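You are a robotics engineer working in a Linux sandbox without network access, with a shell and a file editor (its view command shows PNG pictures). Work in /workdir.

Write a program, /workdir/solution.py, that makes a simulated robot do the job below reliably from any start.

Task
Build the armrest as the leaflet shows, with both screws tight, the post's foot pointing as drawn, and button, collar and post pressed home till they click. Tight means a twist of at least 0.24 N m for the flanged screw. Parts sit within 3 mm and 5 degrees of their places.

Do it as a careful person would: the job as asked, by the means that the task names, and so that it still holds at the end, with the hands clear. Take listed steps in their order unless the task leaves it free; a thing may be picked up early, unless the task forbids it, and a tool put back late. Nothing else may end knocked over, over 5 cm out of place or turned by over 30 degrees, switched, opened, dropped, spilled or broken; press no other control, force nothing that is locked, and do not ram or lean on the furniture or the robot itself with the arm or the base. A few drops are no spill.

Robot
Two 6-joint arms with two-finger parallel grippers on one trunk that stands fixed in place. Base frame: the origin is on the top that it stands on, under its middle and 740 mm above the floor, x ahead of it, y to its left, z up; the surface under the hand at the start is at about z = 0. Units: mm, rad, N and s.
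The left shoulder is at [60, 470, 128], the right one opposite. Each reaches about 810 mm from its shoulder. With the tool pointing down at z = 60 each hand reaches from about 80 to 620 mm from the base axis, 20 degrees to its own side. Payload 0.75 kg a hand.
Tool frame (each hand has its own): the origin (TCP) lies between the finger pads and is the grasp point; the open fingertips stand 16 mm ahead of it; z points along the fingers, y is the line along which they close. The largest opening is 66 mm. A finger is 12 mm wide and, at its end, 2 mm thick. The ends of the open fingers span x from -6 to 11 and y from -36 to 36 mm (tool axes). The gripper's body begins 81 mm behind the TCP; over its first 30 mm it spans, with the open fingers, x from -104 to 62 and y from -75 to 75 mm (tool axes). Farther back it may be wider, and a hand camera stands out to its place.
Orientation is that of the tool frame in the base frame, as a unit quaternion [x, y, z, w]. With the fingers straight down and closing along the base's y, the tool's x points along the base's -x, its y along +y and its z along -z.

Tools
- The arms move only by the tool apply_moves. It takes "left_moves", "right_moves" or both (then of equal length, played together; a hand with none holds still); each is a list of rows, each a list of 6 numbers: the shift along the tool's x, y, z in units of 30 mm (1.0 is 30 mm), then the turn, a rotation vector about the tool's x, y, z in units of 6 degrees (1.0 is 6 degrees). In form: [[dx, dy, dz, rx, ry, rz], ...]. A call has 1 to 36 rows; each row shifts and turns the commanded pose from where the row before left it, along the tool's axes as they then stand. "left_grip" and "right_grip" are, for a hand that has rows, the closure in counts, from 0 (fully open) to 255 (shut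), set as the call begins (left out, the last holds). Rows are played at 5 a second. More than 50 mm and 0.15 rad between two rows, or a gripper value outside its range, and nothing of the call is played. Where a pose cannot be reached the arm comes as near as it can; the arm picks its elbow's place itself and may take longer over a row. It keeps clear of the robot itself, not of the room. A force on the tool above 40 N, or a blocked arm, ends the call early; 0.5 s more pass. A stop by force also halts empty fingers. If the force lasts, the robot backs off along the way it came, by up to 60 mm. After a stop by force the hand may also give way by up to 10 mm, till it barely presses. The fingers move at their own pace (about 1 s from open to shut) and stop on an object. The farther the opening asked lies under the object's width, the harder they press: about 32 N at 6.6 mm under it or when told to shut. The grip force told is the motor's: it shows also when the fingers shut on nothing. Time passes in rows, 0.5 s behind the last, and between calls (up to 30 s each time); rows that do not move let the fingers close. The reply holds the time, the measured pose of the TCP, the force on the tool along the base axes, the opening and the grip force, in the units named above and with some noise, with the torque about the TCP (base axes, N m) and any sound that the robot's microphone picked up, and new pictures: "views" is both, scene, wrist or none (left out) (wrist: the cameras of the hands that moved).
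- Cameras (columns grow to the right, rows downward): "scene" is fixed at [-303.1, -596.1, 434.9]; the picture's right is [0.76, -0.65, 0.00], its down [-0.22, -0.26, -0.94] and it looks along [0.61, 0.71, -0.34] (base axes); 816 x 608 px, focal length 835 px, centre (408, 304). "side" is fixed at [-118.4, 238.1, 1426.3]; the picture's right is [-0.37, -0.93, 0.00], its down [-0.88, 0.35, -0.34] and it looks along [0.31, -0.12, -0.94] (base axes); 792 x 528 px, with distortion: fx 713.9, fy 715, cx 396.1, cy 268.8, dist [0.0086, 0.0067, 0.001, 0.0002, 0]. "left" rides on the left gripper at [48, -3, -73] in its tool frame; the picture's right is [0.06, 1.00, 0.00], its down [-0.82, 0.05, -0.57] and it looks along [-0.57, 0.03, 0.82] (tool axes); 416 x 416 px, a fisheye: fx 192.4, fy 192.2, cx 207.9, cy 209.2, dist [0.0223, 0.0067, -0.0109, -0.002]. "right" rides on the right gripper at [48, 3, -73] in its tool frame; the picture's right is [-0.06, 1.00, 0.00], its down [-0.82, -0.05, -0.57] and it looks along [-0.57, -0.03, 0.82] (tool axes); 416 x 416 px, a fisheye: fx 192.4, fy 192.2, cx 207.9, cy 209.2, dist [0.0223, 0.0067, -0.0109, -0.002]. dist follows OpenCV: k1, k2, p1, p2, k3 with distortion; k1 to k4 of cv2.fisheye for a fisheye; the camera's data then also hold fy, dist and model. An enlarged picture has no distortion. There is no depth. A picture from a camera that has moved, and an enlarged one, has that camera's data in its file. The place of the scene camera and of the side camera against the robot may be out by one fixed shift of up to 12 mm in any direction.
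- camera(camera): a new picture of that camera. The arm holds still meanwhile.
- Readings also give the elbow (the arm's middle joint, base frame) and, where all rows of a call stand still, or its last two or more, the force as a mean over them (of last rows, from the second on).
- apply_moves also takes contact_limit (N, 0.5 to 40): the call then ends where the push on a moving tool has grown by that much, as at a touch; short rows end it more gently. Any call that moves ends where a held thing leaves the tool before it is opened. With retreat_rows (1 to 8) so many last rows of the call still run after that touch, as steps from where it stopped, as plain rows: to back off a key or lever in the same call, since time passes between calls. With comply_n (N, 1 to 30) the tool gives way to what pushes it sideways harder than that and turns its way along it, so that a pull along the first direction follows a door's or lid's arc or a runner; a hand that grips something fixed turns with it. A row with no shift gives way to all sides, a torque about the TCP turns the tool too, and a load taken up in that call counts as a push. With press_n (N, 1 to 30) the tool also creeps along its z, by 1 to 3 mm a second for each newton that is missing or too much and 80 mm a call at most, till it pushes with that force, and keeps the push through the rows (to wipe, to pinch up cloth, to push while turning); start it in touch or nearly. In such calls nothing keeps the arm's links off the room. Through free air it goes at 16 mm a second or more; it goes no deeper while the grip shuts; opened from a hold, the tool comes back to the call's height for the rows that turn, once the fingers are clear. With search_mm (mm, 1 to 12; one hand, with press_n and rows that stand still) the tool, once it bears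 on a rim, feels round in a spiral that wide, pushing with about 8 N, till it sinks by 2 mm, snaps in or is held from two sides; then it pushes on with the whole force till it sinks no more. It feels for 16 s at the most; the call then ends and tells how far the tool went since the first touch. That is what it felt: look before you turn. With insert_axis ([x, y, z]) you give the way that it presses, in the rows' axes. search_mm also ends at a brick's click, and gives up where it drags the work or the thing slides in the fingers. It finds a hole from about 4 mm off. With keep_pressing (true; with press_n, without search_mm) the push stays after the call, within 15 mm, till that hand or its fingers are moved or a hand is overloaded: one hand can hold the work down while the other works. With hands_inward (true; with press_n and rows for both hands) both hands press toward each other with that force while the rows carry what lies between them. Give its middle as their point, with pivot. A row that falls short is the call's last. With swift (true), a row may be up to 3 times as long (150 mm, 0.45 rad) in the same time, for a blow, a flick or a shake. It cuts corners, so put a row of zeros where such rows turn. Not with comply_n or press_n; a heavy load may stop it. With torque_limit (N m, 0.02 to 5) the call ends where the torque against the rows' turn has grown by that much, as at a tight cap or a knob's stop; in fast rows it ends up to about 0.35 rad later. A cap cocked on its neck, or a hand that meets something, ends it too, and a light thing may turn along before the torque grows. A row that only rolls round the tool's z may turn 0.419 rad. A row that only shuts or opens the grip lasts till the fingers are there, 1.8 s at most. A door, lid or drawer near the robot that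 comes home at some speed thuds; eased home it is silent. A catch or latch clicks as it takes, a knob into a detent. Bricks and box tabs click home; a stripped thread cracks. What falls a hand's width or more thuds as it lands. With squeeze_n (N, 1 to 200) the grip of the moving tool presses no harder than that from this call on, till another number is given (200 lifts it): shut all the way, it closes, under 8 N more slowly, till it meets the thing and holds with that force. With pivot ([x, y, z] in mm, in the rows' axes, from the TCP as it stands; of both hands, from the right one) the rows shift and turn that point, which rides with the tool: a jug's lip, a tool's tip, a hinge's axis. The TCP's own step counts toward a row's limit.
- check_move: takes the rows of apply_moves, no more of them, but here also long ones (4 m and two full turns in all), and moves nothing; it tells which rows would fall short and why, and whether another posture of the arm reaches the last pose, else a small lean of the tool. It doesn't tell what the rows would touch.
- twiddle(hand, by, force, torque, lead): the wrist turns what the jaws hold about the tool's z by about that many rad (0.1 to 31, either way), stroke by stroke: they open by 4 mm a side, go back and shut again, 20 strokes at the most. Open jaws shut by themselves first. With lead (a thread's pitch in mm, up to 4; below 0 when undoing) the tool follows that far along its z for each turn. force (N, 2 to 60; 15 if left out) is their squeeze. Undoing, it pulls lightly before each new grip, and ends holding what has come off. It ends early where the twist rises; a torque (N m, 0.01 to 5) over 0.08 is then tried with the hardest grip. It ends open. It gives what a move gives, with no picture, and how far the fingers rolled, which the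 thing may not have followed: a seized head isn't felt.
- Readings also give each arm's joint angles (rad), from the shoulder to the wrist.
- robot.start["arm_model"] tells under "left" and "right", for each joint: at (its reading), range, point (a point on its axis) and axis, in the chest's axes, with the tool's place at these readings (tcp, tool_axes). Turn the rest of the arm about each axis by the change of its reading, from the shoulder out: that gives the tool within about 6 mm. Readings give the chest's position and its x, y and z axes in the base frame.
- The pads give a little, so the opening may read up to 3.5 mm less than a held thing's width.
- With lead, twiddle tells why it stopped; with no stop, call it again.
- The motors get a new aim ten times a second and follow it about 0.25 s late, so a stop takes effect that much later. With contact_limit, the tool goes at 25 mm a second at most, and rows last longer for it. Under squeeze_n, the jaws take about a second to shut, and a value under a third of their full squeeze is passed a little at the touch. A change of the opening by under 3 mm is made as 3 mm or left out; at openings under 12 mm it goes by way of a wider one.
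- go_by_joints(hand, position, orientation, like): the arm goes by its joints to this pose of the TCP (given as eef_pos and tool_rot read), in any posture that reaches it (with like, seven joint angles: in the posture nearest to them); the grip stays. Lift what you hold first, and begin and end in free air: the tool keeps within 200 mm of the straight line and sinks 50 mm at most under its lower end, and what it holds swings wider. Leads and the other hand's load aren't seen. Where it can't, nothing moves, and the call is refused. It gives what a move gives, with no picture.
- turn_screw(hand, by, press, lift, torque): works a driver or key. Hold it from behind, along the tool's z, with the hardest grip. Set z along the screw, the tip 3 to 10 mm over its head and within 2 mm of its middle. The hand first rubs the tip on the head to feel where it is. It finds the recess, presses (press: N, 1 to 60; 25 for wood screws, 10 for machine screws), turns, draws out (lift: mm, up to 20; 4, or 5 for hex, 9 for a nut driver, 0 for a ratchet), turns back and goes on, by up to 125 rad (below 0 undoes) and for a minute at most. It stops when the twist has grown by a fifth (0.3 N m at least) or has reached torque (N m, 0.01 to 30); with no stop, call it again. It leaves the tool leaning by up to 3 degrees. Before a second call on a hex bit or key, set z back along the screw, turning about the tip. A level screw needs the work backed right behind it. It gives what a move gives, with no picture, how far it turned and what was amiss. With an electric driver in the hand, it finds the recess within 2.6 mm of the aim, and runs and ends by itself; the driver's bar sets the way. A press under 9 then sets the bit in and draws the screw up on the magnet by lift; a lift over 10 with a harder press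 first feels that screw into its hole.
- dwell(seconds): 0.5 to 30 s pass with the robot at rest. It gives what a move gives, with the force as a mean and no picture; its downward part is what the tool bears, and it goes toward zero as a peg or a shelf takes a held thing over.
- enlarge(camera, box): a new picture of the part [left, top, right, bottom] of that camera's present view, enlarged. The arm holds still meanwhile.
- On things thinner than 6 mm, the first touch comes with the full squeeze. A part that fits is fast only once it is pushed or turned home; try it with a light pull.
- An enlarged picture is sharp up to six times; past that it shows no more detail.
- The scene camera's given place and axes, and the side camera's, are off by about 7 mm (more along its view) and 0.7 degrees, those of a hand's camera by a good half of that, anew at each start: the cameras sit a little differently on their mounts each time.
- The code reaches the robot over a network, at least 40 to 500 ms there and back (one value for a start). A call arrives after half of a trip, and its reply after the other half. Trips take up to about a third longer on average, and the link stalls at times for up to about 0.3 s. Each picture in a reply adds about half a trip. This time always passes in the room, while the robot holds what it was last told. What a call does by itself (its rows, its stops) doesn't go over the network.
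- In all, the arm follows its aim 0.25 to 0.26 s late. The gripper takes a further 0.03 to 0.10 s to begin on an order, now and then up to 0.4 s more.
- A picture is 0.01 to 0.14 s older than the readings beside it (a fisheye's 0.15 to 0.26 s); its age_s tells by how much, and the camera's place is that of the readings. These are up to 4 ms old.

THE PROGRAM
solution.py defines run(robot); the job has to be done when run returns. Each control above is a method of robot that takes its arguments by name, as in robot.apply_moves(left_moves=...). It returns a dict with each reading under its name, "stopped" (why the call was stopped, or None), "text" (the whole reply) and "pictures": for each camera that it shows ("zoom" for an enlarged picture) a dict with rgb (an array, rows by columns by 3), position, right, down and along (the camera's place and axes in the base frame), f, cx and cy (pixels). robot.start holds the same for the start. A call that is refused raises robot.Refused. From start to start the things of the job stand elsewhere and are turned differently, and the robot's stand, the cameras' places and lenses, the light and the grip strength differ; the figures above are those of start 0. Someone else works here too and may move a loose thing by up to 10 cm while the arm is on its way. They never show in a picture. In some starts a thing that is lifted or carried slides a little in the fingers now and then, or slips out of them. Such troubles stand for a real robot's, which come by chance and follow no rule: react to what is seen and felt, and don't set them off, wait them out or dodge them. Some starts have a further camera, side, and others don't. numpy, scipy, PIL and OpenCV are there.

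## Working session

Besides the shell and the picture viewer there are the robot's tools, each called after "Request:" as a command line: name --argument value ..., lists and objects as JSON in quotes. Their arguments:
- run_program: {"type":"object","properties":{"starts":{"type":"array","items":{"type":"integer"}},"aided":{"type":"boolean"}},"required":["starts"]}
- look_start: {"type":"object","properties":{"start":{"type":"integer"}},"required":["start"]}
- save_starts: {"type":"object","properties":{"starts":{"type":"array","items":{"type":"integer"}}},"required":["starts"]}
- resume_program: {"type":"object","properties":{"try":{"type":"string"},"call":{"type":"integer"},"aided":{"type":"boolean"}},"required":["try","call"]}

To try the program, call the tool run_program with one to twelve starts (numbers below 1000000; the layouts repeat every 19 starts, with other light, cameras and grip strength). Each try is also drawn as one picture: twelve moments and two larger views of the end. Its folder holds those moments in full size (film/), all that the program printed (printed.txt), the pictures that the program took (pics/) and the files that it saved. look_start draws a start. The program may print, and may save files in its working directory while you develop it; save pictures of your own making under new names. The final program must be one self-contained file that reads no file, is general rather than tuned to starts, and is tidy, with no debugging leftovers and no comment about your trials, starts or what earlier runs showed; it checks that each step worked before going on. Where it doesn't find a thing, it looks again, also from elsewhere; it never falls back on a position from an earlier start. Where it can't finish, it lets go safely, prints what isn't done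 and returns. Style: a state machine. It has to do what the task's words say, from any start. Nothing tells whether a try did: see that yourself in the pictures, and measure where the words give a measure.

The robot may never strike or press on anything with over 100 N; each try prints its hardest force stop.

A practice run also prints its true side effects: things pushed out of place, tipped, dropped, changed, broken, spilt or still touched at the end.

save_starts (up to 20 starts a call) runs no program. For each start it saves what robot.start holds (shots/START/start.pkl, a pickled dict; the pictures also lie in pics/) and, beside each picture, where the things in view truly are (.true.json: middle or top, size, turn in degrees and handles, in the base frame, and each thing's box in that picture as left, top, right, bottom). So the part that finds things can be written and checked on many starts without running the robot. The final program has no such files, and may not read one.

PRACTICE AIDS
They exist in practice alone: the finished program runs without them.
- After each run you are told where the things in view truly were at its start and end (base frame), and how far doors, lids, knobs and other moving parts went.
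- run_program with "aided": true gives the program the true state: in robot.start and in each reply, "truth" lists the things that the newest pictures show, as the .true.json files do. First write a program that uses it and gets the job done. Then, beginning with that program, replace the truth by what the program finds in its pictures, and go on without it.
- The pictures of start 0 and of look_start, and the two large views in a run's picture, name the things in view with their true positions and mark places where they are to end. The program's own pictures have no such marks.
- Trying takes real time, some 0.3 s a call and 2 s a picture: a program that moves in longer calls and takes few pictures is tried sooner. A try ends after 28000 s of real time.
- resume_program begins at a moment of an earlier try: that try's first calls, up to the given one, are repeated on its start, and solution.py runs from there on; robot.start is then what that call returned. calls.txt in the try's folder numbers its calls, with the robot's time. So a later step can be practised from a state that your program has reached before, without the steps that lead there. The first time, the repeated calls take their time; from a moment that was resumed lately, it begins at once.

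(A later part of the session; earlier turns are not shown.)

Request:
run_program --starts '[0,6,7,11,13,4,8,9,12,15,16,18]' --aided true

```text
start 0: the program ran to its end; ended at 622 s after 400 calls; force stops 0; side effects: none; picture: runs/060_start0/film.png
truly, at the start (base frame, mm): backing plate middle [335.0, 240.0, 24.0], turned 0.0 degrees; arm sleeve middle [313.0, 434.0, 50.0], turned 164.0 degrees; button spring middle [269.0, 114.0, 13.0], turned -168.0 degrees; flanged screw middle [470.0, 62.0, 9.0], turned 33.0 degrees; flanged screw middle [369.0, -191.0, 9.0], turned -156.0 degrees; height button middle [323.0, -183.0, 11.0], turned -7.0 degrees; guide collar middle [120.0, -142.0, 9.0], turned 159.0 degrees; arm post middle [483.0, -111.0, 24.0], turned 1.0 degrees; arm pad middle [345.0, 35.0, 31.0], turned -90.0 degrees; cross screwdriver middle [435.0, -284.0, 15.0], turned -24.0 degrees; leaflet middle [629.0, 75.0, 133.0], turned -90.0 degrees
truly, at the end (base frame, mm): backing plate middle [346.0, 35.0, 40.0], turned -90.0 degrees; arm sleeve middle [346.0, 34.0, 92.0], turned -90.0 degrees; button spring middle [139.0, 385.0, 5.0], turned 65.0 degrees; flanged screw middle [470.0, 62.0, 9.0], turned 33.0 degrees; flanged screw middle [369.0, -191.0, 9.0], turned -156.0 degrees; height button middle [323.0, -183.0, 11.0], turned -7.0 degrees; guide collar middle [346.0, 34.0, 139.0], turned 90.0 degrees; arm post middle [383.0, 34.0, 129.0], turned -90.0 degrees; cross screwdriver middle [435.0, -284.0, 15.0], turned -24.0 degrees; insulating tape middle [635.0, 515.0, 10.0], turned -90.0 degrees; arm pad middle [346.0, 35.0, 31.0], turned -90.0 degrees; marker pen middle [655.0, -405.0, 9.0], turned -105.0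 degrees; leaflet middle [629.0, 75.0, 133.0], turned -90.0 degrees
laying the plate over the studs: test drop
setting the sleeve over the studs: test drop
setting the sleeve over the studs: no hand can take the sleeve as it lies
pressing the post home: test drop
The armrest is built.

start 6: the program ran to its end; ended at 203 s after 137 calls; force stops 0; side effects: none; picture: runs/060_start6/film.png
truly, at the start (base frame, mm): backing plate middle [385.0, 190.0, 24.0], turned 0.0 degrees; arm sleeve middle [466.0, 344.0, 50.0], turned 16.0 degrees; button spring middle [536.0, -183.0, 13.0], turned -151.0 degrees; flanged screw middle [260.0, -254.0, 9.0], turned 17.0 degrees; flanged screw middle [308.0, -79.0, 6.0], turned -98.0 degrees; height button middle [253.0, -135.0, 11.0], turned -132.0 degrees; guide collar middle [523.0, -29.0, 9.0], turned -34.0 degrees; arm post middle [450.0, -253.0, 41.0], turned -139.0 degrees; arm pad middle [395.0, -15.0, 31.0], turned -90.0 degrees; cross screwdriver middle [375.0, -325.0, 15.0], turned -1.0 degrees; leaflet middle [679.0, 25.0, 133.0], turned -90.0 degrees
truly, at the end (base frame, mm): backing plate middle [389.0, 153.0, 14.0], turned 0.0 degrees; arm sleeve middle [466.0, 344.0, 50.0], turned 16.0 degrees; button spring middle [536.0, -183.0, 13.0], turned -151.0 degrees; flanged screw middle [260.0, -254.0, 9.0], turned 17.0 degrees; flanged screw middle [308.0, -79.0, 6.0], turned -98.0 degrees; height button middle [253.0, -135.0, 11.0], turned -132.0 degrees; guide collar middle [523.0, -29.0, 9.0], turned -34.0 degrees; arm post middle [450.0, -253.0, 41.0], turned -139.0 degrees; cross screwdriver middle [375.0, -325.0, 15.0], turned -1.0 degrees; insulating tape middle [685.0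, 465.0, 10.0], turned -90.0 degrees
laying the plate over the studs: test drop
laying the plate over the studs: no hand can take the plate as it lies
laying the plate over the studs: no hand can take the plate as it lies
laying the plate over the studs: no hand can take the plate as it lies
Not done: laying the plate over the studs; setting the sleeve over the studs; setting the screws in; running the screws down; tightening the screws; putting the screwdriver back; setting the spring in; pressing the button home; pressing the collar home; pressing the post home; taking the hands clear

start 7: the program ran to its end; ended at 512 s after 374 calls; force stops 0; side effects: none; picture: runs/060_start7/film.png
truly, at the start (base frame, mm): backing plate middle [385.0, 190.0, 24.0], turned 0.0 degrees; arm sleeve middle [459.0, 363.0, 50.0], turned -100.0 degrees; button spring middle [265.0, -142.0, 13.0], turned 66.0 degrees; flanged screw middle [430.0, -167.0, 9.0], turned -127.0 degrees; flanged screw middle [294.0, 109.0, 9.0], turned 53.0 degrees; height button middle [228.0, -52.0, 11.0], turned -90.0 degrees; guide collar middle [328.0, -210.0, 9.0], turned -95.0 degrees; arm post middle [503.0, -185.0, 22.0], turned 125.0 degrees; arm pad middle [395.0, -15.0, 31.0], turned -90.0 degrees; cross screwdriver middle [379.0, -355.0, 15.0], turned 17.0 degrees; leaflet middle [679.0, 25.0, 133.0], turned -90.0 degrees
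truly, at the end (base frame, mm): backing plate middle [395.0, -15.0, 40.0], turned 90.0 degrees; arm sleeve middle [396.0, -15.0, 92.0], turned -90.0 degrees; button spring middle [265.0, -142.0, 13.0], turned 66.0 degrees; flanged screw middle [430.0, -167.0, 9.0], turned -127.0 degrees; flanged screw middle [294.0, 109.0, 9.0], turned 53.0 degrees; height button middle [228.0, -52.0, 11.0], turned -90.0 degrees; guide collar middle [396.0, -15.0, 139.0], turned 90.0 degrees; arm post middle [615.0, -131.0, 22.0], turned -88.0 degrees; cross screwdriver middle [379.0, -355.0, 15.0], turned 17.0 degrees; insulating tape middle [685.0, 465.0, 10.0], turned -90.0 degrees
laying the plate over the studs: test drop
setting the sleeve over the studs: test drop
pressing the post home: test drop
pressing the post home: no hand can take the post as it lies
pressing the post home: no hand can take the post as it lies
pressing the post home: no hand can take the post as it lies
Not done: pressing the post home; taking the hands clear

start 11: the program ran to its end; ended at 603 s after 379 calls; force stops 0; side effects: none; picture: runs/060_start11/film.png
truly, at the start (base frame, mm): backing plate middle [385.0, 190.0, 24.0], turned 0.0 degrees; arm sleeve middle [461.0, 349.0, 50.0], turned -53.0 degrees; button spring middle [239.0, -140.0, 13.0], turned 174.0 degrees; flanged screw middle [269.0, 108.0, 9.0], turned -114.0 degrees; flanged screw middle [466.0, -77.0, 9.0], turned -71.0 degrees; height button middle [377.0, -181.0, 11.0], turned 74.0 degrees; guide collar middle [194.0, -204.0, 9.0], turned -27.0 degrees; arm post middle [573.0, -335.0, 22.0], turned -178.0 degrees; arm pad middle [395.0, -15.0, 31.0], turned -90.0 degrees; cross screwdriver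 middle [416.0, -344.0, 15.0], turned 6.0 degrees; leaflet middle [684.0, -8.0, 133.0], turned -84.0 degrees
truly, at the end (base frame, mm): backing plate middle [393.0, 148.0, 20.0], turned -6.0 degrees; arm sleeve middle [461.0, 349.0, 50.0], turned -53.0 degrees; button spring middle [239.0, -140.0, 13.0], turned 174.0 degrees; flanged screw middle [269.0, 108.0, 9.0], turned -114.0 degrees; flanged screw middle [466.0, -77.0, 9.0], turned -71.0 degrees; height button middle [377.0, -181.0, 11.0], turned 74.0 degrees; guide collar middle [194.0, -204.0, 9.0], turned -27.0 degrees; arm post middle [546.0, -378.0, 22.0], turned 139.0 degrees; cross screwdriver middle [416.0, -344.0, 15.0], turned 6.0 degrees; insulating tape middle [685.0, 465.0, 10.0], turned -90.0 degrees
laying the parts within reach: test drop
laying the plate over the studs: test drop
laying the plate over the studs: no hand can take the plate as it lies
laying the plate over the studs: no hand can take the plate as it lies
laying the plate over the studs: no hand can take the plate as it lies
Not done: laying the plate over the studs; setting the sleeve over the studs; setting the screws in; running the screws down; tightening the screws; putting the screwdriver back; setting the spring in; pressing the button home; pressing the collar home; pressing the post home; taking the hands clear

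start 13: the program ran to its end; ended at 210 s after 139 calls; force stops 0; side effects: none; picture: runs/060_start13/film.png
truly, at the start (base frame, mm): backing plate middle [385.0, 190.0, 24.0], turned 0.0 degrees; arm sleeve middle [280.0, 327.0, 50.0], turned -25.0 degrees; button spring middle [196.0, -232.0, 13.0], turned -23.0 degrees; flanged screw middle [198.0, -82.0, 9.0], turned 35.0 degrees; flanged screw middle [526.0, 23.0, 9.0], turned 92.0 degrees; height button middle [376.0, -209.0, 11.0], turned -43.0 degrees; guide collar middle [494.0, -100.0, 9.0], turned 158.0 degrees; arm post middle [501.0, -211.0, 31.0], turned -62.0 degrees; arm pad middle [395.0, -15.0, 31.0], turned -90.0 degrees; cross screwdriver middle [284.0, -300.0, 15.0], turned 7.0 degrees; leaflet middle [679.0, 25.0, 133.0], turned -90.0 degrees
truly, at the end (base frame, mm): backing plate middle [387.0, 140.0, 16.0], turned 1.0 degrees; arm sleeve middle [280.0, 327.0, 50.0], turned -25.0 degrees; button spring middle [196.0, -232.0, 13.0], turned -23.0 degrees; flanged screw middle [198.0, -82.0, 9.0], turned 35.0 degrees; flanged screw middle [526.0, 23.0, 9.0], turned 92.0 degrees; height button middle [376.0, -209.0, 11.0], turned -43.0 degrees; guide collar middle [494.0, -100.0, 9.0], turned 158.0 degrees; arm post middle [501.0, -211.0, 31.0], turned -62.0 degrees; cross screwdriver middle [284.0, -300.0, 15.0], turned 7.0 degrees; insulating tape middle [685.0, 465.0, 10.0], turned -90.0 degrees; arm pad middle [395.0, -15.0, 31.0], turned -90.0 degrees
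laying the plate over the studs: test drop
laying the plate over the studs: no hand can take the plate as it lies
laying the plate over the studs: no hand can take the plate as it lies
laying the plate over the studs: no hand can take the plate as it lies
Not done: laying the plate over the studs; setting the sleeve over the studs; setting the screws in; running the screws down; tightening the screws; putting the screwdriver back; setting the spring in; pressing the button home; pressing the collar home; pressing the post home; taking the hands clear

start 4: the program ran to its end; ended at 499 s after 341 calls; force stops 0; side effects: none; picture: runs/060_start4/film.png
truly, at the start (base frame, mm): backing plate middle [285.0, 190.0, 24.0], turned 0.0 degrees; arm sleeve middle [308.0, 362.0, 50.0], turned -91.0 degrees; button spring middle [378.0, 61.0, 13.0], turned -119.0 degrees; flanged screw middle [186.0, -55.0, 21.0], turned -118.0 degrees; flanged screw middle [182.0, 285.0, 9.0], turned -163.0 degrees; height button middle [127.0, -68.0, 11.0], turned -128.0 degrees; guide collar middle [200.0, -210.0, 9.0], turned -11.0 degrees; arm post middle [383.0, -106.0, 28.0], turned 65.0 degrees; arm pad middle [295.0, -15.0, 31.0], turned -90.0 degrees; leaflet middle [579.0, 25.0, 133.0], turned -90.0 degrees; insulating tape middle [585.0, 465.0, 10.0], turned -90.0 degrees; cross screwdriver middle [229.0, -346.0, 15.0], turned -38.0 degrees
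truly, at the end (base frame, mm): backing plate middle [294.0, -13.0, 40.0], turned 90.0 degrees; arm sleeve middle [294.0, -13.0, 92.0], turned -90.0 degrees; button spring middle [378.0, 61.0, 13.0], turned -119.0 degrees; flanged screw middle [186.0, -55.0, 21.0], turned -118.0 degrees; flanged screw middle [182.0, 285.0, 9.0], turned -163.0 degrees; height button middle [127.0, -68.0, 11.0], turned -128.0 degrees; guide collar middle [294.0, -13.0, 139.0], turned -90.0 degrees; arm post middle [330.0, -13.0, 129.0], turned -90.0 degrees; cross screwdriver middle [229.0, -346.0, 15.0], turned -38.0 degrees; insulating tape middle [585.0, 465.0, 10.0], turned -90.0 degrees; marker pen middle [605.0, -455.0, 9.0], turned -105.0 degrees
laying the plate over the studs: test drop
setting the sleeve over the studs: test drop
pressing the post home: test drop
The armrest is built.

start 8: the program ran to its end; ended at 519 s after 378 calls; force stops 0; side effects: none; picture: runs/060_start8/film.png
truly, at the start (base frame, mm): backing plate middle [385.0, 190.0, 24.0], turned 0.0 degrees; arm sleeve middle [450.0, 358.0, 50.0], turned 84.0 degrees; button spring middle [281.0, 97.0, 13.0], turned -64.0 degrees; flanged screw middle [315.0, -45.0, 9.0], turned 142.0 degrees; flanged screw middle [279.0, 260.0, 9.0], turned -27.0 degrees; height button middle [316.0, 4.0, 11.0], turned -121.0 degrees; guide collar middle [143.0, 41.0, 9.0], turned -53.0 degrees; arm post middle [270.0, -148.0, 22.0], turned 93.0 degrees; arm pad middle [395.0, -15.0, 31.0], turned -90.0 degrees; cross screwdriver middle [379.0, -345.0, 15.0], turned -36.0 degrees; leaflet middle [647.0, 126.0, 133.0], turned -86.0 degrees
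truly, at the end (base frame, mm): backing plate middle [395.0, -15.0, 40.0], turned -90.0 degrees; arm sleeve middle [396.0, -15.0, 92.0], turned -90.0 degrees; button spring middle [281.0, 97.0, 13.0], turned -64.0 degrees; flanged screw middle [315.0, -45.0, 9.0], turned 142.0 degrees; flanged screw middle [279.0, 260.0, 9.0], turned -27.0 degrees; height button middle [315.0, 3.0, 11.0], turned -121.0 degrees; guide collar middle [396.0, -15.0, 139.0], turned -90.0 degrees; arm post middle [432.0, -15.0, 129.0], turned -90.0 degrees; cross screwdriver middle [379.0, -345.0, 15.0], turned -36.0 degrees; leaflet middle [647.0, 126.0, 133.0], turned -86.0 degrees; insulating tape middle [685.0, 465.0, 10.0], turned -90.0 degrees; arm pad middle [396.0, -15.0, 31.0], turned -90.0 degrees
laying the plate over the studs: the left hand was stopped: stopped in row 14 (left hand): the held thing left the tool; the commanded pose is now the measured one
setting the sleeve over the studs: test drop
pressing the post home: test drop
The armrest is built.

start 9: the program ran to its end; ended at 195 s after 133 calls; force stops 0; side effects: none; picture: runs/060_start9/film.png
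truly, at the start (base frame, mm): backing plate middle [335.0, 290.0, 24.0], turned 0.0 degrees; arm sleeve middle [336.0, 374.0, 50.0], turned 179.0 degrees; button spring middle [481.0, 67.0, 13.0], turned 84.0 degrees; flanged screw middle [454.0, 152.0, 9.0], turned -2.0 degrees; flanged screw middle [192.0, -148.0, 9.0], turned 110.0 degrees; height button middle [466.0, 1.0, 11.0], turned -86.0 degrees; guide collar middle [141.0, -27.0, 9.0], turned 25.0 degrees; arm post middle [403.0, -144.0, 22.0], turned -82.0 degrees; arm pad middle [345.0, 85.0, 31.0], turned -90.0 degrees; cross screwdriver middle [325.0, -226.0, 15.0], turned -4.0 degrees; leaflet middle [614.0, 115.0, 133.0], turned -93.0 degrees
truly, at the end (base frame, mm): backing plate middle [356.0, 250.0, 19.0], turned -11.0 degrees; arm sleeve middle [336.0, 374.0, 50.0], turned 179.0 degrees; button spring middle [481.0, 67.0, 13.0], turned 84.0 degrees; flanged screw middle [454.0, 152.0, 9.0], turned -2.0 degrees; flanged screw middle [192.0, -148.0, 9.0], turned 110.0 degrees; height button middle [466.0, 1.0, 11.0], turned -86.0 degrees; guide collar middle [141.0, -27.0, 9.0], turned 25.0 degrees; arm post middle [403.0, -144.0, 22.0], turned -82.0 degrees; cross screwdriver middle [325.0, -226.0, 15.0], turned -4.0 degrees; arm pad middle [345.0, 85.0, 31.0], turned -90.0 degrees; leaflet middle [614.0, 115.0, 133.0], turned -93.0 degrees; insulating tape middle [635.0, 565.0, 10.0], turned -90.0 degrees; marker pen middle [655.0, -355.0, 9.0], turned -105.0 degrees
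laying the plate over the studs: test drop
laying the plate over the studs: no hand can take the plate as it lies
laying the plate over the studs: no hand can take the plate as it lies
laying the plate over the studs: no hand can take the plate as it lies
Not done: laying the plate over the studs; setting the sleeve over the studs; setting the screws in; running the screws down; tightening the screws; putting the screwdriver back; setting the spring in; pressing the button home; pressing the collar home; pressing the post home; taking the hands clear

start 12: the program ran to its end; ended at 570 s after 368 calls; force stops 0; side effects: none; picture: runs/060_start12/film.png
truly, at the start (base frame, mm): backing plate middle [385.0, 190.0, 24.0], turned 0.0 degrees; arm sleeve middle [278.0, 370.0, 50.0], turned 4.0 degrees; button spring middle [475.0, 32.0, 5.0], turned 90.0 degrees; flanged screw middle [286.0, 275.0, 9.0], turned -22.0 degrees; flanged screw middle [469.0, -17.0, 9.0], turned 66.0 degrees; height button middle [541.0, -282.0, 11.0], turned 25.0 degrees; guide collar middle [124.0, -84.0, 9.0], turned 155.0 degrees; arm post middle [473.0, -205.0, 22.0], turned 105.0 degrees; arm pad middle [395.0, -15.0, 31.0], turned -90.0 degrees; cross screwdriver middle [316.0, -358.0, 15.0], turned 4.0 degrees; leaflet middle [677.0, 85.0, 133.0], turned -91.0 degrees
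truly, at the end (base frame, mm): backing plate middle [395.0, -15.0, 40.0], turned -90.0 degrees; arm sleeve middle [282.0, -13.0, 34.0], turned -87.0 degrees; button spring middle [475.0, 32.0, 5.0], turned 90.0 degrees; flanged screw middle [293.0, 273.0, 9.0], turned -62.0 degrees; flanged screw middle [379.0, -228.0, 9.0], turned 169.0 degrees; height button middle [541.0, -282.0, 11.0], turned 25.0 degrees; guide collar middle [235.0, -16.0, 34.0], turned 93.0 degrees; arm post middle [481.0, 4.0, 69.0], turned -135.0 degrees; cross screwdriver middle [316.0, -358.0, 15.0], turned 4.0 degrees; insulating tape middle [685.0, 465.0, 10.0], turned -90.0 degrees
laying the plate over the studs: test drop
setting the sleeve over the studs: test drop
pressing the post home: test drop
pressing the post home: no hand can take the post as it lies
pressing the post home: no hand can take the post as it lies
pressing the post home: no hand can take the post as it lies
Not done: pressing the post home; taking the hands clear

start 15: the program ran to its end; ended at 462 s after 320 calls; force stops 0; side effects: none; picture: runs/060_start15/film.png
truly, at the start (base frame, mm): backing plate middle [385.0, 240.0, 24.0], turned 0.0 degrees; arm sleeve middle [335.0, 400.0, 50.0], turned -145.0 degrees; button spring middle [316.0, 97.0, 5.0], turned -92.0 degrees; flanged screw middle [171.0, -90.0, 9.0], turned -101.0 degrees; flanged screw middle [412.0, -201.0, 9.0], turned 87.0 degrees; height button middle [352.0, -135.0, 11.0], turned -161.0 degrees; guide collar middle [153.0, 61.0, 9.0], turned -69.0 degrees; arm post middle [185.0, -189.0, 22.0], turned 99.0 degrees; arm pad middle [395.0, 35.0, 31.0], turned -90.0 degrees; cross screwdriver middle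 [379.0, -281.0, 15.0], turned 11.0 degrees; leaflet middle [639.0, -30.0, 133.0], turned -93.0 degrees
truly, at the end (base frame, mm): backing plate middle [395.0, 37.0, 40.0], turned -90.0 degrees; arm sleeve middle [396.0, 37.0, 92.0], turned -90.0 degrees; button spring middle [316.0, 97.0, 5.0], turned -92.0 degrees; flanged screw middle [171.0, -90.0, 9.0], turned -101.0 degrees; flanged screw middle [412.0, -201.0, 9.0], turned 87.0 degrees; height button middle [352.0, -135.0, 11.0], turned -161.0 degrees; guide collar middle [396.0, 37.0, 139.0], turned -90.0 degrees; arm post middle [433.0, 37.0, 129.0], turned -90.0 degrees; cross screwdriver middle [379.0, -281.0, 15.0], turned 11.0 degrees; arm pad middle [395.0, 36.0, 31.0], turned -90.0 degrees
laying the plate over the studs: test drop
setting the sleeve over the studs: test drop
pressing the post home: test drop
The armrest is built.

start 16: the program ran to its end; ended at 624 s after 441 calls; force stops 1, the hardest at 52 N; side effects: none; picture: runs/060_start16/film.png
truly, at the start (base frame, mm): backing plate middle [335.0, 240.0, 24.0], turned 0.0 degrees; arm sleeve middle [345.0, 418.0, 50.0], turned -88.0 degrees; button spring middle [277.0, -190.0, 13.0], turned 46.0 degrees; flanged screw middle [159.0, -22.0, 9.0], turned 92.0 degrees; flanged screw middle [506.0, -44.0, 9.0], turned -107.0 degrees; height button middle [498.0, -88.0, 11.0], turned -179.0 degrees; guide collar middle [443.0, -101.0, 9.0], turned 82.0 degrees; arm post middle [433.0, 23.0, 29.0], turned 15.0 degrees; arm pad middle [345.0, 35.0, 31.0], turned -90.0 degrees; cross screwdriver middle [448.0, -235.0, 15.0], turned 27.0 degrees; leaflet middle [629.0, 75.0, 133.0], turned -90.0 degrees
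truly, at the end (base frame, mm): backing plate middle [346.0, 36.0, 40.0], turned -90.0 degrees; arm sleeve middle [347.0, 35.0, 92.0], turned -90.0 degrees; button spring middle [277.0, -190.0, 13.0], turned 46.0 degrees; flanged screw middle [159.0, -22.0, 9.0], turned 92.0 degrees; flanged screw middle [525.0, -46.0, 9.0], turned -147.0 degrees; height button middle [498.0, -88.0, 11.0], turned -179.0 degrees; guide collar middle [347.0, 35.0, 139.0], turned -90.0 degrees; arm post middle [383.0, 35.0, 129.0], turned -90.0 degrees; cross screwdriver middle [448.0, -235.0, 15.0], turned 27.0 degrees; insulating tape middle [635.0, 515.0, 10.0], turned -90.0 degrees; arm pad middle [346.0, 36.0, 31.0], turned -90.0 degrees; marker pen middle [655.0, -405.0, 9.0], turned -105.0 degrees; leaflet middle [629.0, 75.0, 133.0], turned -90.0 degrees
laying the parts within reach: test drop
laying the plate over the studs: test drop
setting the sleeve over the studs: test drop
pressing the collar home: the collar is not down in its place
pressing the post home: the left hand was stopped: stopped in row 24 (left hand): the force on the tool passed its limit at 52 N (the readings are from after the stop); the commanded pose is now the measured one
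freeing the left hand: the left hand was stopped: stopped in row 1 (left hand): the held thing left the tool; the commanded pose is now the measured one
The armrest is built.

start 18: the program ran to its end; ended at 685 s after 462 calls; force stops 0; side effects: none; picture: runs/060_start18/film.png
truly, at the start (base frame, mm): backing plate middle [385.0, 190.0, 24.0], turned 0.0 degrees; arm sleeve middle [267.0, 312.0, 50.0], turned 139.0 degrees; button spring middle [426.0, -206.0, 13.0], turned 52.0 degrees; flanged screw middle [316.0, -246.0, 9.0], turned -73.0 degrees; flanged screw middle [484.0, 107.0, 9.0], turned 68.0 degrees; height button middle [248.0, -135.0, 11.0], turned 157.0 degrees; guide collar middle [121.0, -143.0, 9.0], turned -117.0 degrees; arm post middle [510.0, -82.0, 28.0], turned 6.0 degrees; arm pad middle [395.0, -15.0, 31.0], turned -90.0 degrees; cross screwdriver middle [445.0, -321.0, 15.0], turned 23.0 degrees; leaflet middle [679.0, 25.0, 133.0], turned -90.0 degrees
truly, at the end (base frame, mm): backing plate middle [394.0, -15.0, 40.0], turned 90.0 degrees; arm sleeve middle [360.0, -16.0, 92.0], turned -90.0 degrees; button spring middle [426.0, -206.0, 13.0], turned 52.0 degrees; flanged screw middle [316.0, -246.0, 9.0], turned -73.0 degrees; flanged screw middle [494.0, 128.0, 9.0], turned -127.0 degrees; height button middle [248.0, -135.0, 11.0], turned 157.0 degrees; guide collar middle [343.0, -16.0, 136.0], turned 90.0 degrees; arm post middle [485.0, -25.0, 32.0], turned -93.0 degrees; cross screwdriver middle [445.0, -321.0, 15.0], turned 23.0 degrees; insulating tape middle [685.0, 465.0, 10.0], turned -90.0 degrees
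laying the plate over the studs: test drop
setting the sleeve over the studs: test drop
pressing the post home: test drop
pressing the post home: the post is not in its place
pressing the post home: no hand can take the post as it lies
pressing the post home: no hand can take the post as it lies
Not done: pressing the post home; taking the hands clear
```

```bash
cd /workdir; for s in 6 11 13 9; do grep -v "jig\|checkpoint" runs/060_start$s/log.txt | sed -n '/DROP l plate/,$p' | cut -c1-170 | head -9; done; sed -n '1,140p' dev/m_shapes.py | sed -n '/def jig_shape/,/^def wall/p;/^def strap_shape/,/^def sleeve/p'; grep -n "^[A-Z_, ]* = " dev/m_shapes.py; sed -n '/^def hand_balls/,/^class/p' dev/m_*.py
```

```text
76 120s DROP l plate 7 29 [382.3 157.2 93.4]
78 TROUBLE PLATE m_hand.Stopped: test drop ['step', 'do_plate', 'mount', 'set_in', 'travel', 'drive']
87 131s refit r pad sh 0.85 n 99 sc 0.00 moved [-0.05 0.14 0.04 0.02 -0.00 0.01] p [390.5 -24.1 44.1] tilt 0 ERR [0.0 -0.3 13.1] yaw -90 tilt 0 z 12.0 #14
96 143s propped  plate sh 0.95 n 782 sc 1.87 moved  p [383.0 144.5 12.4] tilt 32 ERR [-0.37 0.34 -1.65] yaw 0 tilt 30 z 0.0 #15
96 143s large  plate sh 0.95 n 782 sc 1.87 moved  p [383.0 144.5 12.4] tilt 32 ERR [-0.37 0.34 -1.65] yaw 0 tilt 30 z 0.0 #16
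96 TROUBLE PLATE m_hand.Trouble: no hand can take the plate as it lies ['step', 'do_plate', 'mount', 'set_in', 'fetch', 'rearrange']
105 156s refit r pad sh 0.90 n 106 sc 0.00 moved [-0.03 -0.18 0.03 0.02 0.00 0.01] p [390.5 -24.3 44.1] tilt 0 ERR [-0.0 -0.4 13.1] yaw -90 tilt 0 z 12.0 #17
114 168s propped  plate sh 0.92 n 746 sc 1.84 moved  p [383.1 144.3 12.3] tilt 31 ERR [-0.32 0.23 -1.73] yaw 0 tilt 30 z 0.0 #18
114 168s large  plate sh 0.92 n 746 sc 1.84 moved  p [383.1 144.3 12.3] tilt 31 ERR [-0.32 0.23 -1.73] yaw 0 tilt 30 z 0.0 #19
194 328s DROP l plate 9 29 [398.5 151.0 94.9]
196 TROUBLE PLATE m_hand.Stopped: test drop ['step', 'do_plate', 'mount', 'set_in', 'travel', 'drive']
205 338s refit r pad sh 0.88 n 102 sc 0.00 moved [-0.01 0.26 0.01 0.01 -0.00 0.00] p [399.9 -13.7 44.0] tilt 0 ERR [0.0 -0.3 13.0] yaw -90 tilt 0 z 12.0 #34
223 361s large  plate sh 0.95 n 846 sc 1.83 moved  p [397.8 149.5 19.3] tilt 5 ERR [0.02 -0.05 -0.65] yaw -6 tilt 5 z 9.0 #35
223 361s large  post sh 0.93 n 1199 sc 1.78 moved  p [552.8 -377.2 21.5] tilt 88 ERR [1.81 -0.80 -0.49] yaw 139 tilt 88 z -4.0 #36
227 371s examine r [445.9 -343.1 10.0] 2.00 spr1:1.15 scr1:0.85 ERR [193.0 -196.3 -6.9] yaw 174 tilt 0 z 0.0 #37
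231 376s examine r [445.9 -343.1 10.0] 2.00 spr1:0.95 scr1:0.64 spr0:0.63 spr1:0.58 ERR [196.8 -202.1 -7.5] yaw 174 tilt 0 z 0.0 #38
235 381s examine r [370.7 -359.7 10.0] 4.00 spr1:1.23 col1:1.21 col0:1.15 col2:1.10 ERR [140.5 -213.5 -7.9] yaw 174 tilt 0 z 0.0 #39
239 387s examine r [370.7 -359.7 10.0] 4.00 col0:1.04 spr1:0.93 spr0:0.79 col3:0.76 ERR [174.8 -140.0 -4.7] yaw -27 tilt 0 z 0.0 #40
78 127s DROP l plate 12 29 [395.1 132.4 92.3]
80 TROUBLE PLATE m_hand.Stopped: test drop ['step', 'do_plate', 'mount', 'set_in', 'travel', 'drive']
89 138s refit r pad sh 0.89 n 104 sc 0.00 moved [0.06 -0.05 0.03 0.02 -0.00 -0.01] p [395.0 -7.2 44.1] tilt 0 ERR [0.1 -0.3 13.1] yaw -90 tilt 0 z 12.0 #14
98 150s propped  plate sh 0.91 n 735 sc 1.78 moved  p [386.5 147.7 15.5] tilt 38 ERR [0.08 -0.37 -0.49] yaw 1 tilt 36 z 0.0 #15
98 150s large  plate sh 0.91 n 735 sc 1.78 moved  p [386.5 147.7 15.5] tilt 38 ERR [0.08 -0.37 -0.49] yaw 1 tilt 36 z 0.0 #16
98 TROUBLE PLATE m_hand.Trouble: no hand can take the plate as it lies ['step', 'do_plate', 'mount', 'set_in', 'fetch', 'rearrange']
107 164s refit r pad sh 0.90 n 105 sc 0.00 moved [-0.02 -0.10 0.03 0.02 0.00 0.00] p [395.0 -7.3 44.1] tilt 0 ERR [0.1 -0.4 13.1] yaw -90 tilt 0 z 12.0 #17
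116 175s large  plate sh 0.83 n 644 sc 1.69 moved  p [386.3 147.0 14.9] tilt 4 ERR [-0.16 -1.05 -1.12] yaw 1 tilt 36 z 0.0 #18
116 TROUBLE PLATE m_hand.Trouble: no hand can take the plate as it lies ['step', 'do_plate', 'mount', 'set_in', 'fetch', 'rearrange']
78 133s DROP l plate 4 22 [357.0 247.4 68.6]
80 TROUBLE PLATE m_hand.Stopped: test drop ['step', 'do_plate', 'mount', 'set_in', 'travel', 'drive']
88 140s refit l pad sh 0.83 n 119 sc 0.00 moved [-0.08 0.06 0.04 -0.03 -0.00 -0.01] p [350.0 87.1 44.1] tilt 0 ERR [-0.0 0.2 13.1] yaw -90 tilt 0 z 12.0 #14
96 148s large  plate sh 1.00 n 622 sc 1.89 moved  p [361.8 252.0 18.4] tilt 4 ERR [-0.69 0.25 -0.59] yaw -11 tilt 5 z 8.0 #15
96 TROUBLE PLATE m_hand.Trouble: no hand can take the plate as it lies ['step', 'do_plate', 'mount', 'set_in', 'fetch', 'rearrange']
104 161s refit l pad sh 0.82 n 120 sc 0.00 moved [0.13 -0.13 0.03 -0.02 -0.00 0.02] p [350.1 86.9 44.1] tilt 0 ERR [0.1 0.0 13.1] yaw -90 tilt 0 z 12.0 #16
112 169s large  plate sh 1.00 n 717 sc 1.89 moved  p [361.8 252.2 18.5] tilt 4 ERR [-0.72 0.38 -0.52] yaw -11 tilt 5 z 8.0 #17
112 TROUBLE PLATE m_hand.Trouble: no hand can take the plate as it lies ['step', 'do_plate', 'mount', 'set_in', 'fetch', 'rearrange']
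120 177s refit l pad sh 0.83 n 121 sc 0.00 moved [-0.01 0.13 0.03 -0.02 -0.00 -0.00] p [350.1 87.1 44.1] tilt 0 ERR [0.1 0.2 13.1] yaw -90 tilt 0 z 12.0 #18
def jig_shape():
    shape = Shape(3.0)
    for board in BOARDS:
        add_board(shape, *board)
    for s in (1, -1):
        for t in (1, -1):
            shape.block(s * 50.3, t * 70, 12, 27.8, 6.6, 14.7, trim=2, weight=0.7)
        shape.block(0, s * 128.1, 12, 27.8, 24.8, 6.9, trim=2, weight=0.7)
    shape.solid(0, 0, 12, PAD_TOP, 42.5, 120)
    shape.block(*RACK, 12, RACK_TOP, 12, 62, trim=2, weight=0.7)
    for k, radius in ((1, 3.15), (0, 3.15), (-1, 6.05)):
        shape.ring(RACK[0], RACK[1] + k * RACK_PITCH, RACK_TOP, radius, out=-1)
    shape.block(*HOLDER, 12, HOLDER_TOP, 19.9, 29.9, trim=3, inset=0.8, weight=0.7)
    shape.solid(-10, 205, 0, 21.5, 90, 16)
    return shape


def jig_spots_shape():
    """What is not wood on the jig: the pad, its studs and the screws in the boards."""
    shape = Shape()
    shape.solid(0, 0, 12, PAD_TOP, 42.5, 120)
    for side in (1, -1):
        shape.drum(0, side * STUD, PAD_TOP, STUD_TOP, 6, weight=0)
    for x, y, a, b in BOARDS:
        for s, t in ((1, 1), (1, -1), (-1, 1), (-1, -1)):
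            shape.drum(x + s * (a - 8), y + t * (b - 8), 11, 13, 3.3, weight=0)
    shape.solid(*HOLDER, 12, HOLDER_TOP, 11, 21)
    return shape


def strap_shape(step, thickness, a, b):
def strap_shape(step, thickness, a, b):
    """A flat bar with a hole for each stud."""
    """A flat bar with a hole for each stud."""
    shape = Shape(step)
    shape = Shape(step)
    shape.block(0, 0, 0, thickness, a, b, trim=1)
    shape.block(0, 0, 0, thickness, a, b, trim=1)
    shape.boxes = []
    shape.boxes = []
    shape.solid(0, 0, 0, thickness, STUD - 8, b)
    shape.solid(0, 0, 0, thickness, STUD - 8, b)
    for s in (1, -1):
    for s in (1, -1):
        shape.ring(s * STUD, 0, thickness, 7.05, out=-1, weight=2)
        shape.ring(s * STUD, 0, thickness, 7.05, out=-1, weight=2)
        shape.ring(s * STUD, 0, 0, 7.05, up=-1, out=-1)
        shape.ring(s * STUD, 0, 0, 7.05, up=-1, out=-1)
        shape.solid(s * (STUD + 8 + a) / 2, 0, 0, thickness, (a - STUD - 8) / 2, b)
        shape.solid(s * (STUD + 8 + a) / 2, 0, 0, thickness, (a - STUD - 8) / 2, b)
        shape.solid(0, s * (8 + b) / 2, 0, thickness, a, (b - 8) / 2)
        shape.solid(0, s * (8 + b) / 2, 0, thickness, a, (b - 8) / 2)
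    return shape
    return shape




def add_boss(shape):
def add_boss(shape):
    shape.drum(BOSS, 0, FLANGE_TOP, BOSS_TOP, 9.3)
    shape.drum(BOSS, 0, FLANGE_TOP, BOSS_TOP, 9.3)
    shape.ring(BOSS, 0, BOSS_TOP - 0.3, 9.2)
    shape.ring(BOSS, 0, BOSS_TOP - 0.3, 9.2)
    shape.ring(BOSS, 0, BOSS_TOP - 1, 6.35, out=-1)
    shape.ring(BOSS, 0, BOSS_TOP - 1, 6.35, out=-1)
    return shape
    return shape




def sleeve_shape():
def sleeve_shape():
    shape = strap_shape(1.5, FLANGE_TOP, 100, 21)
    shape.block(0, 0, FLANGE_TOP, TOWER_TOP, 25.6, 15.6, trim=2, inset=0.65, foot=False)
    shape.boxes.pop()
    shape.tube(FLANGE_TOP, TOWER_TOP, 25.6, 15.6, 1.5)
    return add_boss(shape)


def boss_shape():
    """The sleeve with no edges but those of its boss."""
    shape = Shape(0.8)
    shape.solid(0, 0, 0, FLANGE_TOP - 1, 100, 21)
    shape.solid(0, 0, 0, TOWER_TOP + 1, 27, 17)
    return add_boss(shape)


def screw_shape():
    shape = Shape(0.8)
    shape.drum(0, 0, 0, 12, 2.85, weight=0.5)
    shape.ring(0, 0, 0.3, 2.7, up=-1, weight=0.5)
    shape.drum(0, 0, 12, 13, 10, weight=0)
    shape.ring(0, 0, 12.5, 10, lean=0.2)
    shape.ring(0, 0, 12.3, 10, up=-1, weight=0.3)
    shape.drum(0, 0, 13, 16, 5.4, weight=0.3)
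    shape.ring(0, 0, 13, 5.4, up=-1, weight=0.3)
    shape.ring(0, 0, 16, 5.4, lean=1, weight=0.3)
    return shape


def spring_shape():
    shape = Shape(0.8)
    shape.drum(0, 0, 0, 26, 5.4)
    shape.ring(0, 0, 25.5, 5.4)
    shape.ring(0, 0, 0.5, 5.4, up=-1)
    return shape


def button_shape():
    shape = Shape(1.0)
    shape.drum(0, 0, 0, 20.5, 13.5)
    shape.ring(0, 0, 0, 13.5, up=-1)
    shape.ring(0, 0, 20.5, 13.5, lean=1)
    shape.ring(0, 0, 22, 12, weight=0.5)
    shape.ring(0, 0, 0, 10, up=-1, out=-1)
    return shape


def collar_shape():
    shape = Shape(1.2)
    shape.block(0, 0, 0, 17, 29.2, 19.2, trim=3, inset=0.85)
    shape.rectangle(0, 0, 0, 26, 16, up=-1, out=-1)
    shape.boxes.pop()
    shape.tube(0, 17, 29.2, 19.2, 2)
8:STUD, STUD_TOP, PAD_TOP = 85.0, 50.0, 38.0
9:RACK, RACK_TOP, RACK_PITCH = (-125.0, -30.0), 18.0, 45.0
10:HOLDER, HOLDER_TOP = (70.0, -210.0), 50.0
11:BOARDS = ((0, 0, 65, 145), (*RACK, 20, 75), (*HOLDER, 30, 40))
12:LEVELS = (0.0, 11.8, RACK_TOP, 22.0, PAD_TOP, 42.0, STUD_TOP)
13:BOSS, BOSS_TOP, FLANGE_TOP, TOWER_TOP = 53.0, 24.0, 8.0, 100.0
194:TIP = vec(3.4, 0, 16)       # the middle of the fingertips' ends in the tool's frame
208:FINGER_OUTLINE = np.array([(5.14, 0, 0), (5.14, 1.54, 0), (16, 26, -55), (22, 26, -57), (25, 30, -64), (24, 31, -72),
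def hand_balls(opening):
    """Balls (x, y, z, radius) that fill the fingers and the gripper, in the tool's frame."""
    balls = []
    for height in (0.5, 4, 8, 13, 19, 26, 35, 46, 58, 72, 86):
        back = min(height, 62)
        inner, outer = 0.1 * back, 1.54 + 0.45 * back
        near, far, radius = 5.14 + 0.2 * back + 8 * (height > 50), -5.14 - 0.4 * back, 0.5 + 0.08 * back
        for x in (near - radius, (near + far) / 2, far + radius):
            for y in (inner + radius, outer - radius):
                balls += [(TIP[0] + x, s * (opening / 2 + y), TIP[2] - height, radius) for s in (1, -1)]
    balls += [(x, y, -85, 12) for x in (-14, 0, 14) for y in (-63, -42, -21, 0, 21, 42, 63)]
    balls += [(x, y, -98, 17) for x in (-24, 24) for y in (-58, -29, 0, 29, 58)]
    balls += [(53, 0, -80, 15), (-55, 0, -130, 22), (-85, 0, -128, 30), (0, 0, -135, 32), (0, 0, -170, 32), (0, 0, -200, 34)]
    return np.array(balls)
from m_stock import *


# ---------------------------------------------------------------------------
# Handling: taking a part, turning it over if need be, putting it down
# ---------------------------------------------------------------------------
class Handler(Finder):
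```

```bash
cd /workdir && for s in 6 11 13 9; do ls runs/060_start$s/pics | tail -30 | tr '\n' ' '; echo; done
```

```text
122_zoom.json 122_zoom.png 123_zoom.json 123_zoom.png 124_zoom.json 124_zoom.png 128_left.json 128_left.png 130_zoom.json 130_zoom.png 133_left.json 133_left.png 134_zoom.json 134_zoom.png 141_right.json 141_right.png 142_zoom.json 142_zoom.png 143_zoom.json 143_zoom.png 144_zoom.json 144_zoom.png 149_left.json 149_left.png 150_zoom.json 150_zoom.png 153_left.json 153_left.png 154_zoom.json 154_zoom.png 
385_zoom.json 385_zoom.png 386_zoom.json 386_zoom.png 387_zoom.json 387_zoom.png 391_left.json 391_left.png 392_zoom.json 392_zoom.png 395_left.json 395_left.png 396_zoom.json 396_zoom.png 403_right.json 403_right.png 404_zoom.json 404_zoom.png 405_zoom.json 405_zoom.png 406_zoom.json 406_zoom.png 410_left.json 410_left.png 411_zoom.json 411_zoom.png 414_left.json 414_left.png 415_zoom.json 415_zoom.png 
124_zoom.json 124_zoom.png 125_zoom.json 125_zoom.png 126_zoom.json 126_zoom.png 131_left.json 131_left.png 132_zoom.json 132_zoom.png 135_left.json 135_left.png 136_zoom.json 136_zoom.png 143_right.json 143_right.png 144_zoom.json 144_zoom.png 145_zoom.json 145_zoom.png 146_zoom.json 146_zoom.png 151_left.json 151_left.png 152_zoom.json 152_zoom.png 155_left.json 155_left.png 156_zoom.json 156_zoom.png 
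121_zoom.json 121_zoom.png 122_zoom.json 122_zoom.png 123_zoom.json 123_zoom.png 126_left.json 126_left.png 127_zoom.json 127_zoom.png 131_left.json 131_left.png 132_zoom.json 132_zoom.png 137_left.json 137_left.png 138_zoom.json 138_zoom.png 139_zoom.json 139_zoom.png 141_zoom.json 141_zoom.png 144_left.json 144_left.png 145_zoom.json 145_zoom.png 148_left.json 148_left.png 149_zoom.json 149_zoom.png 
```

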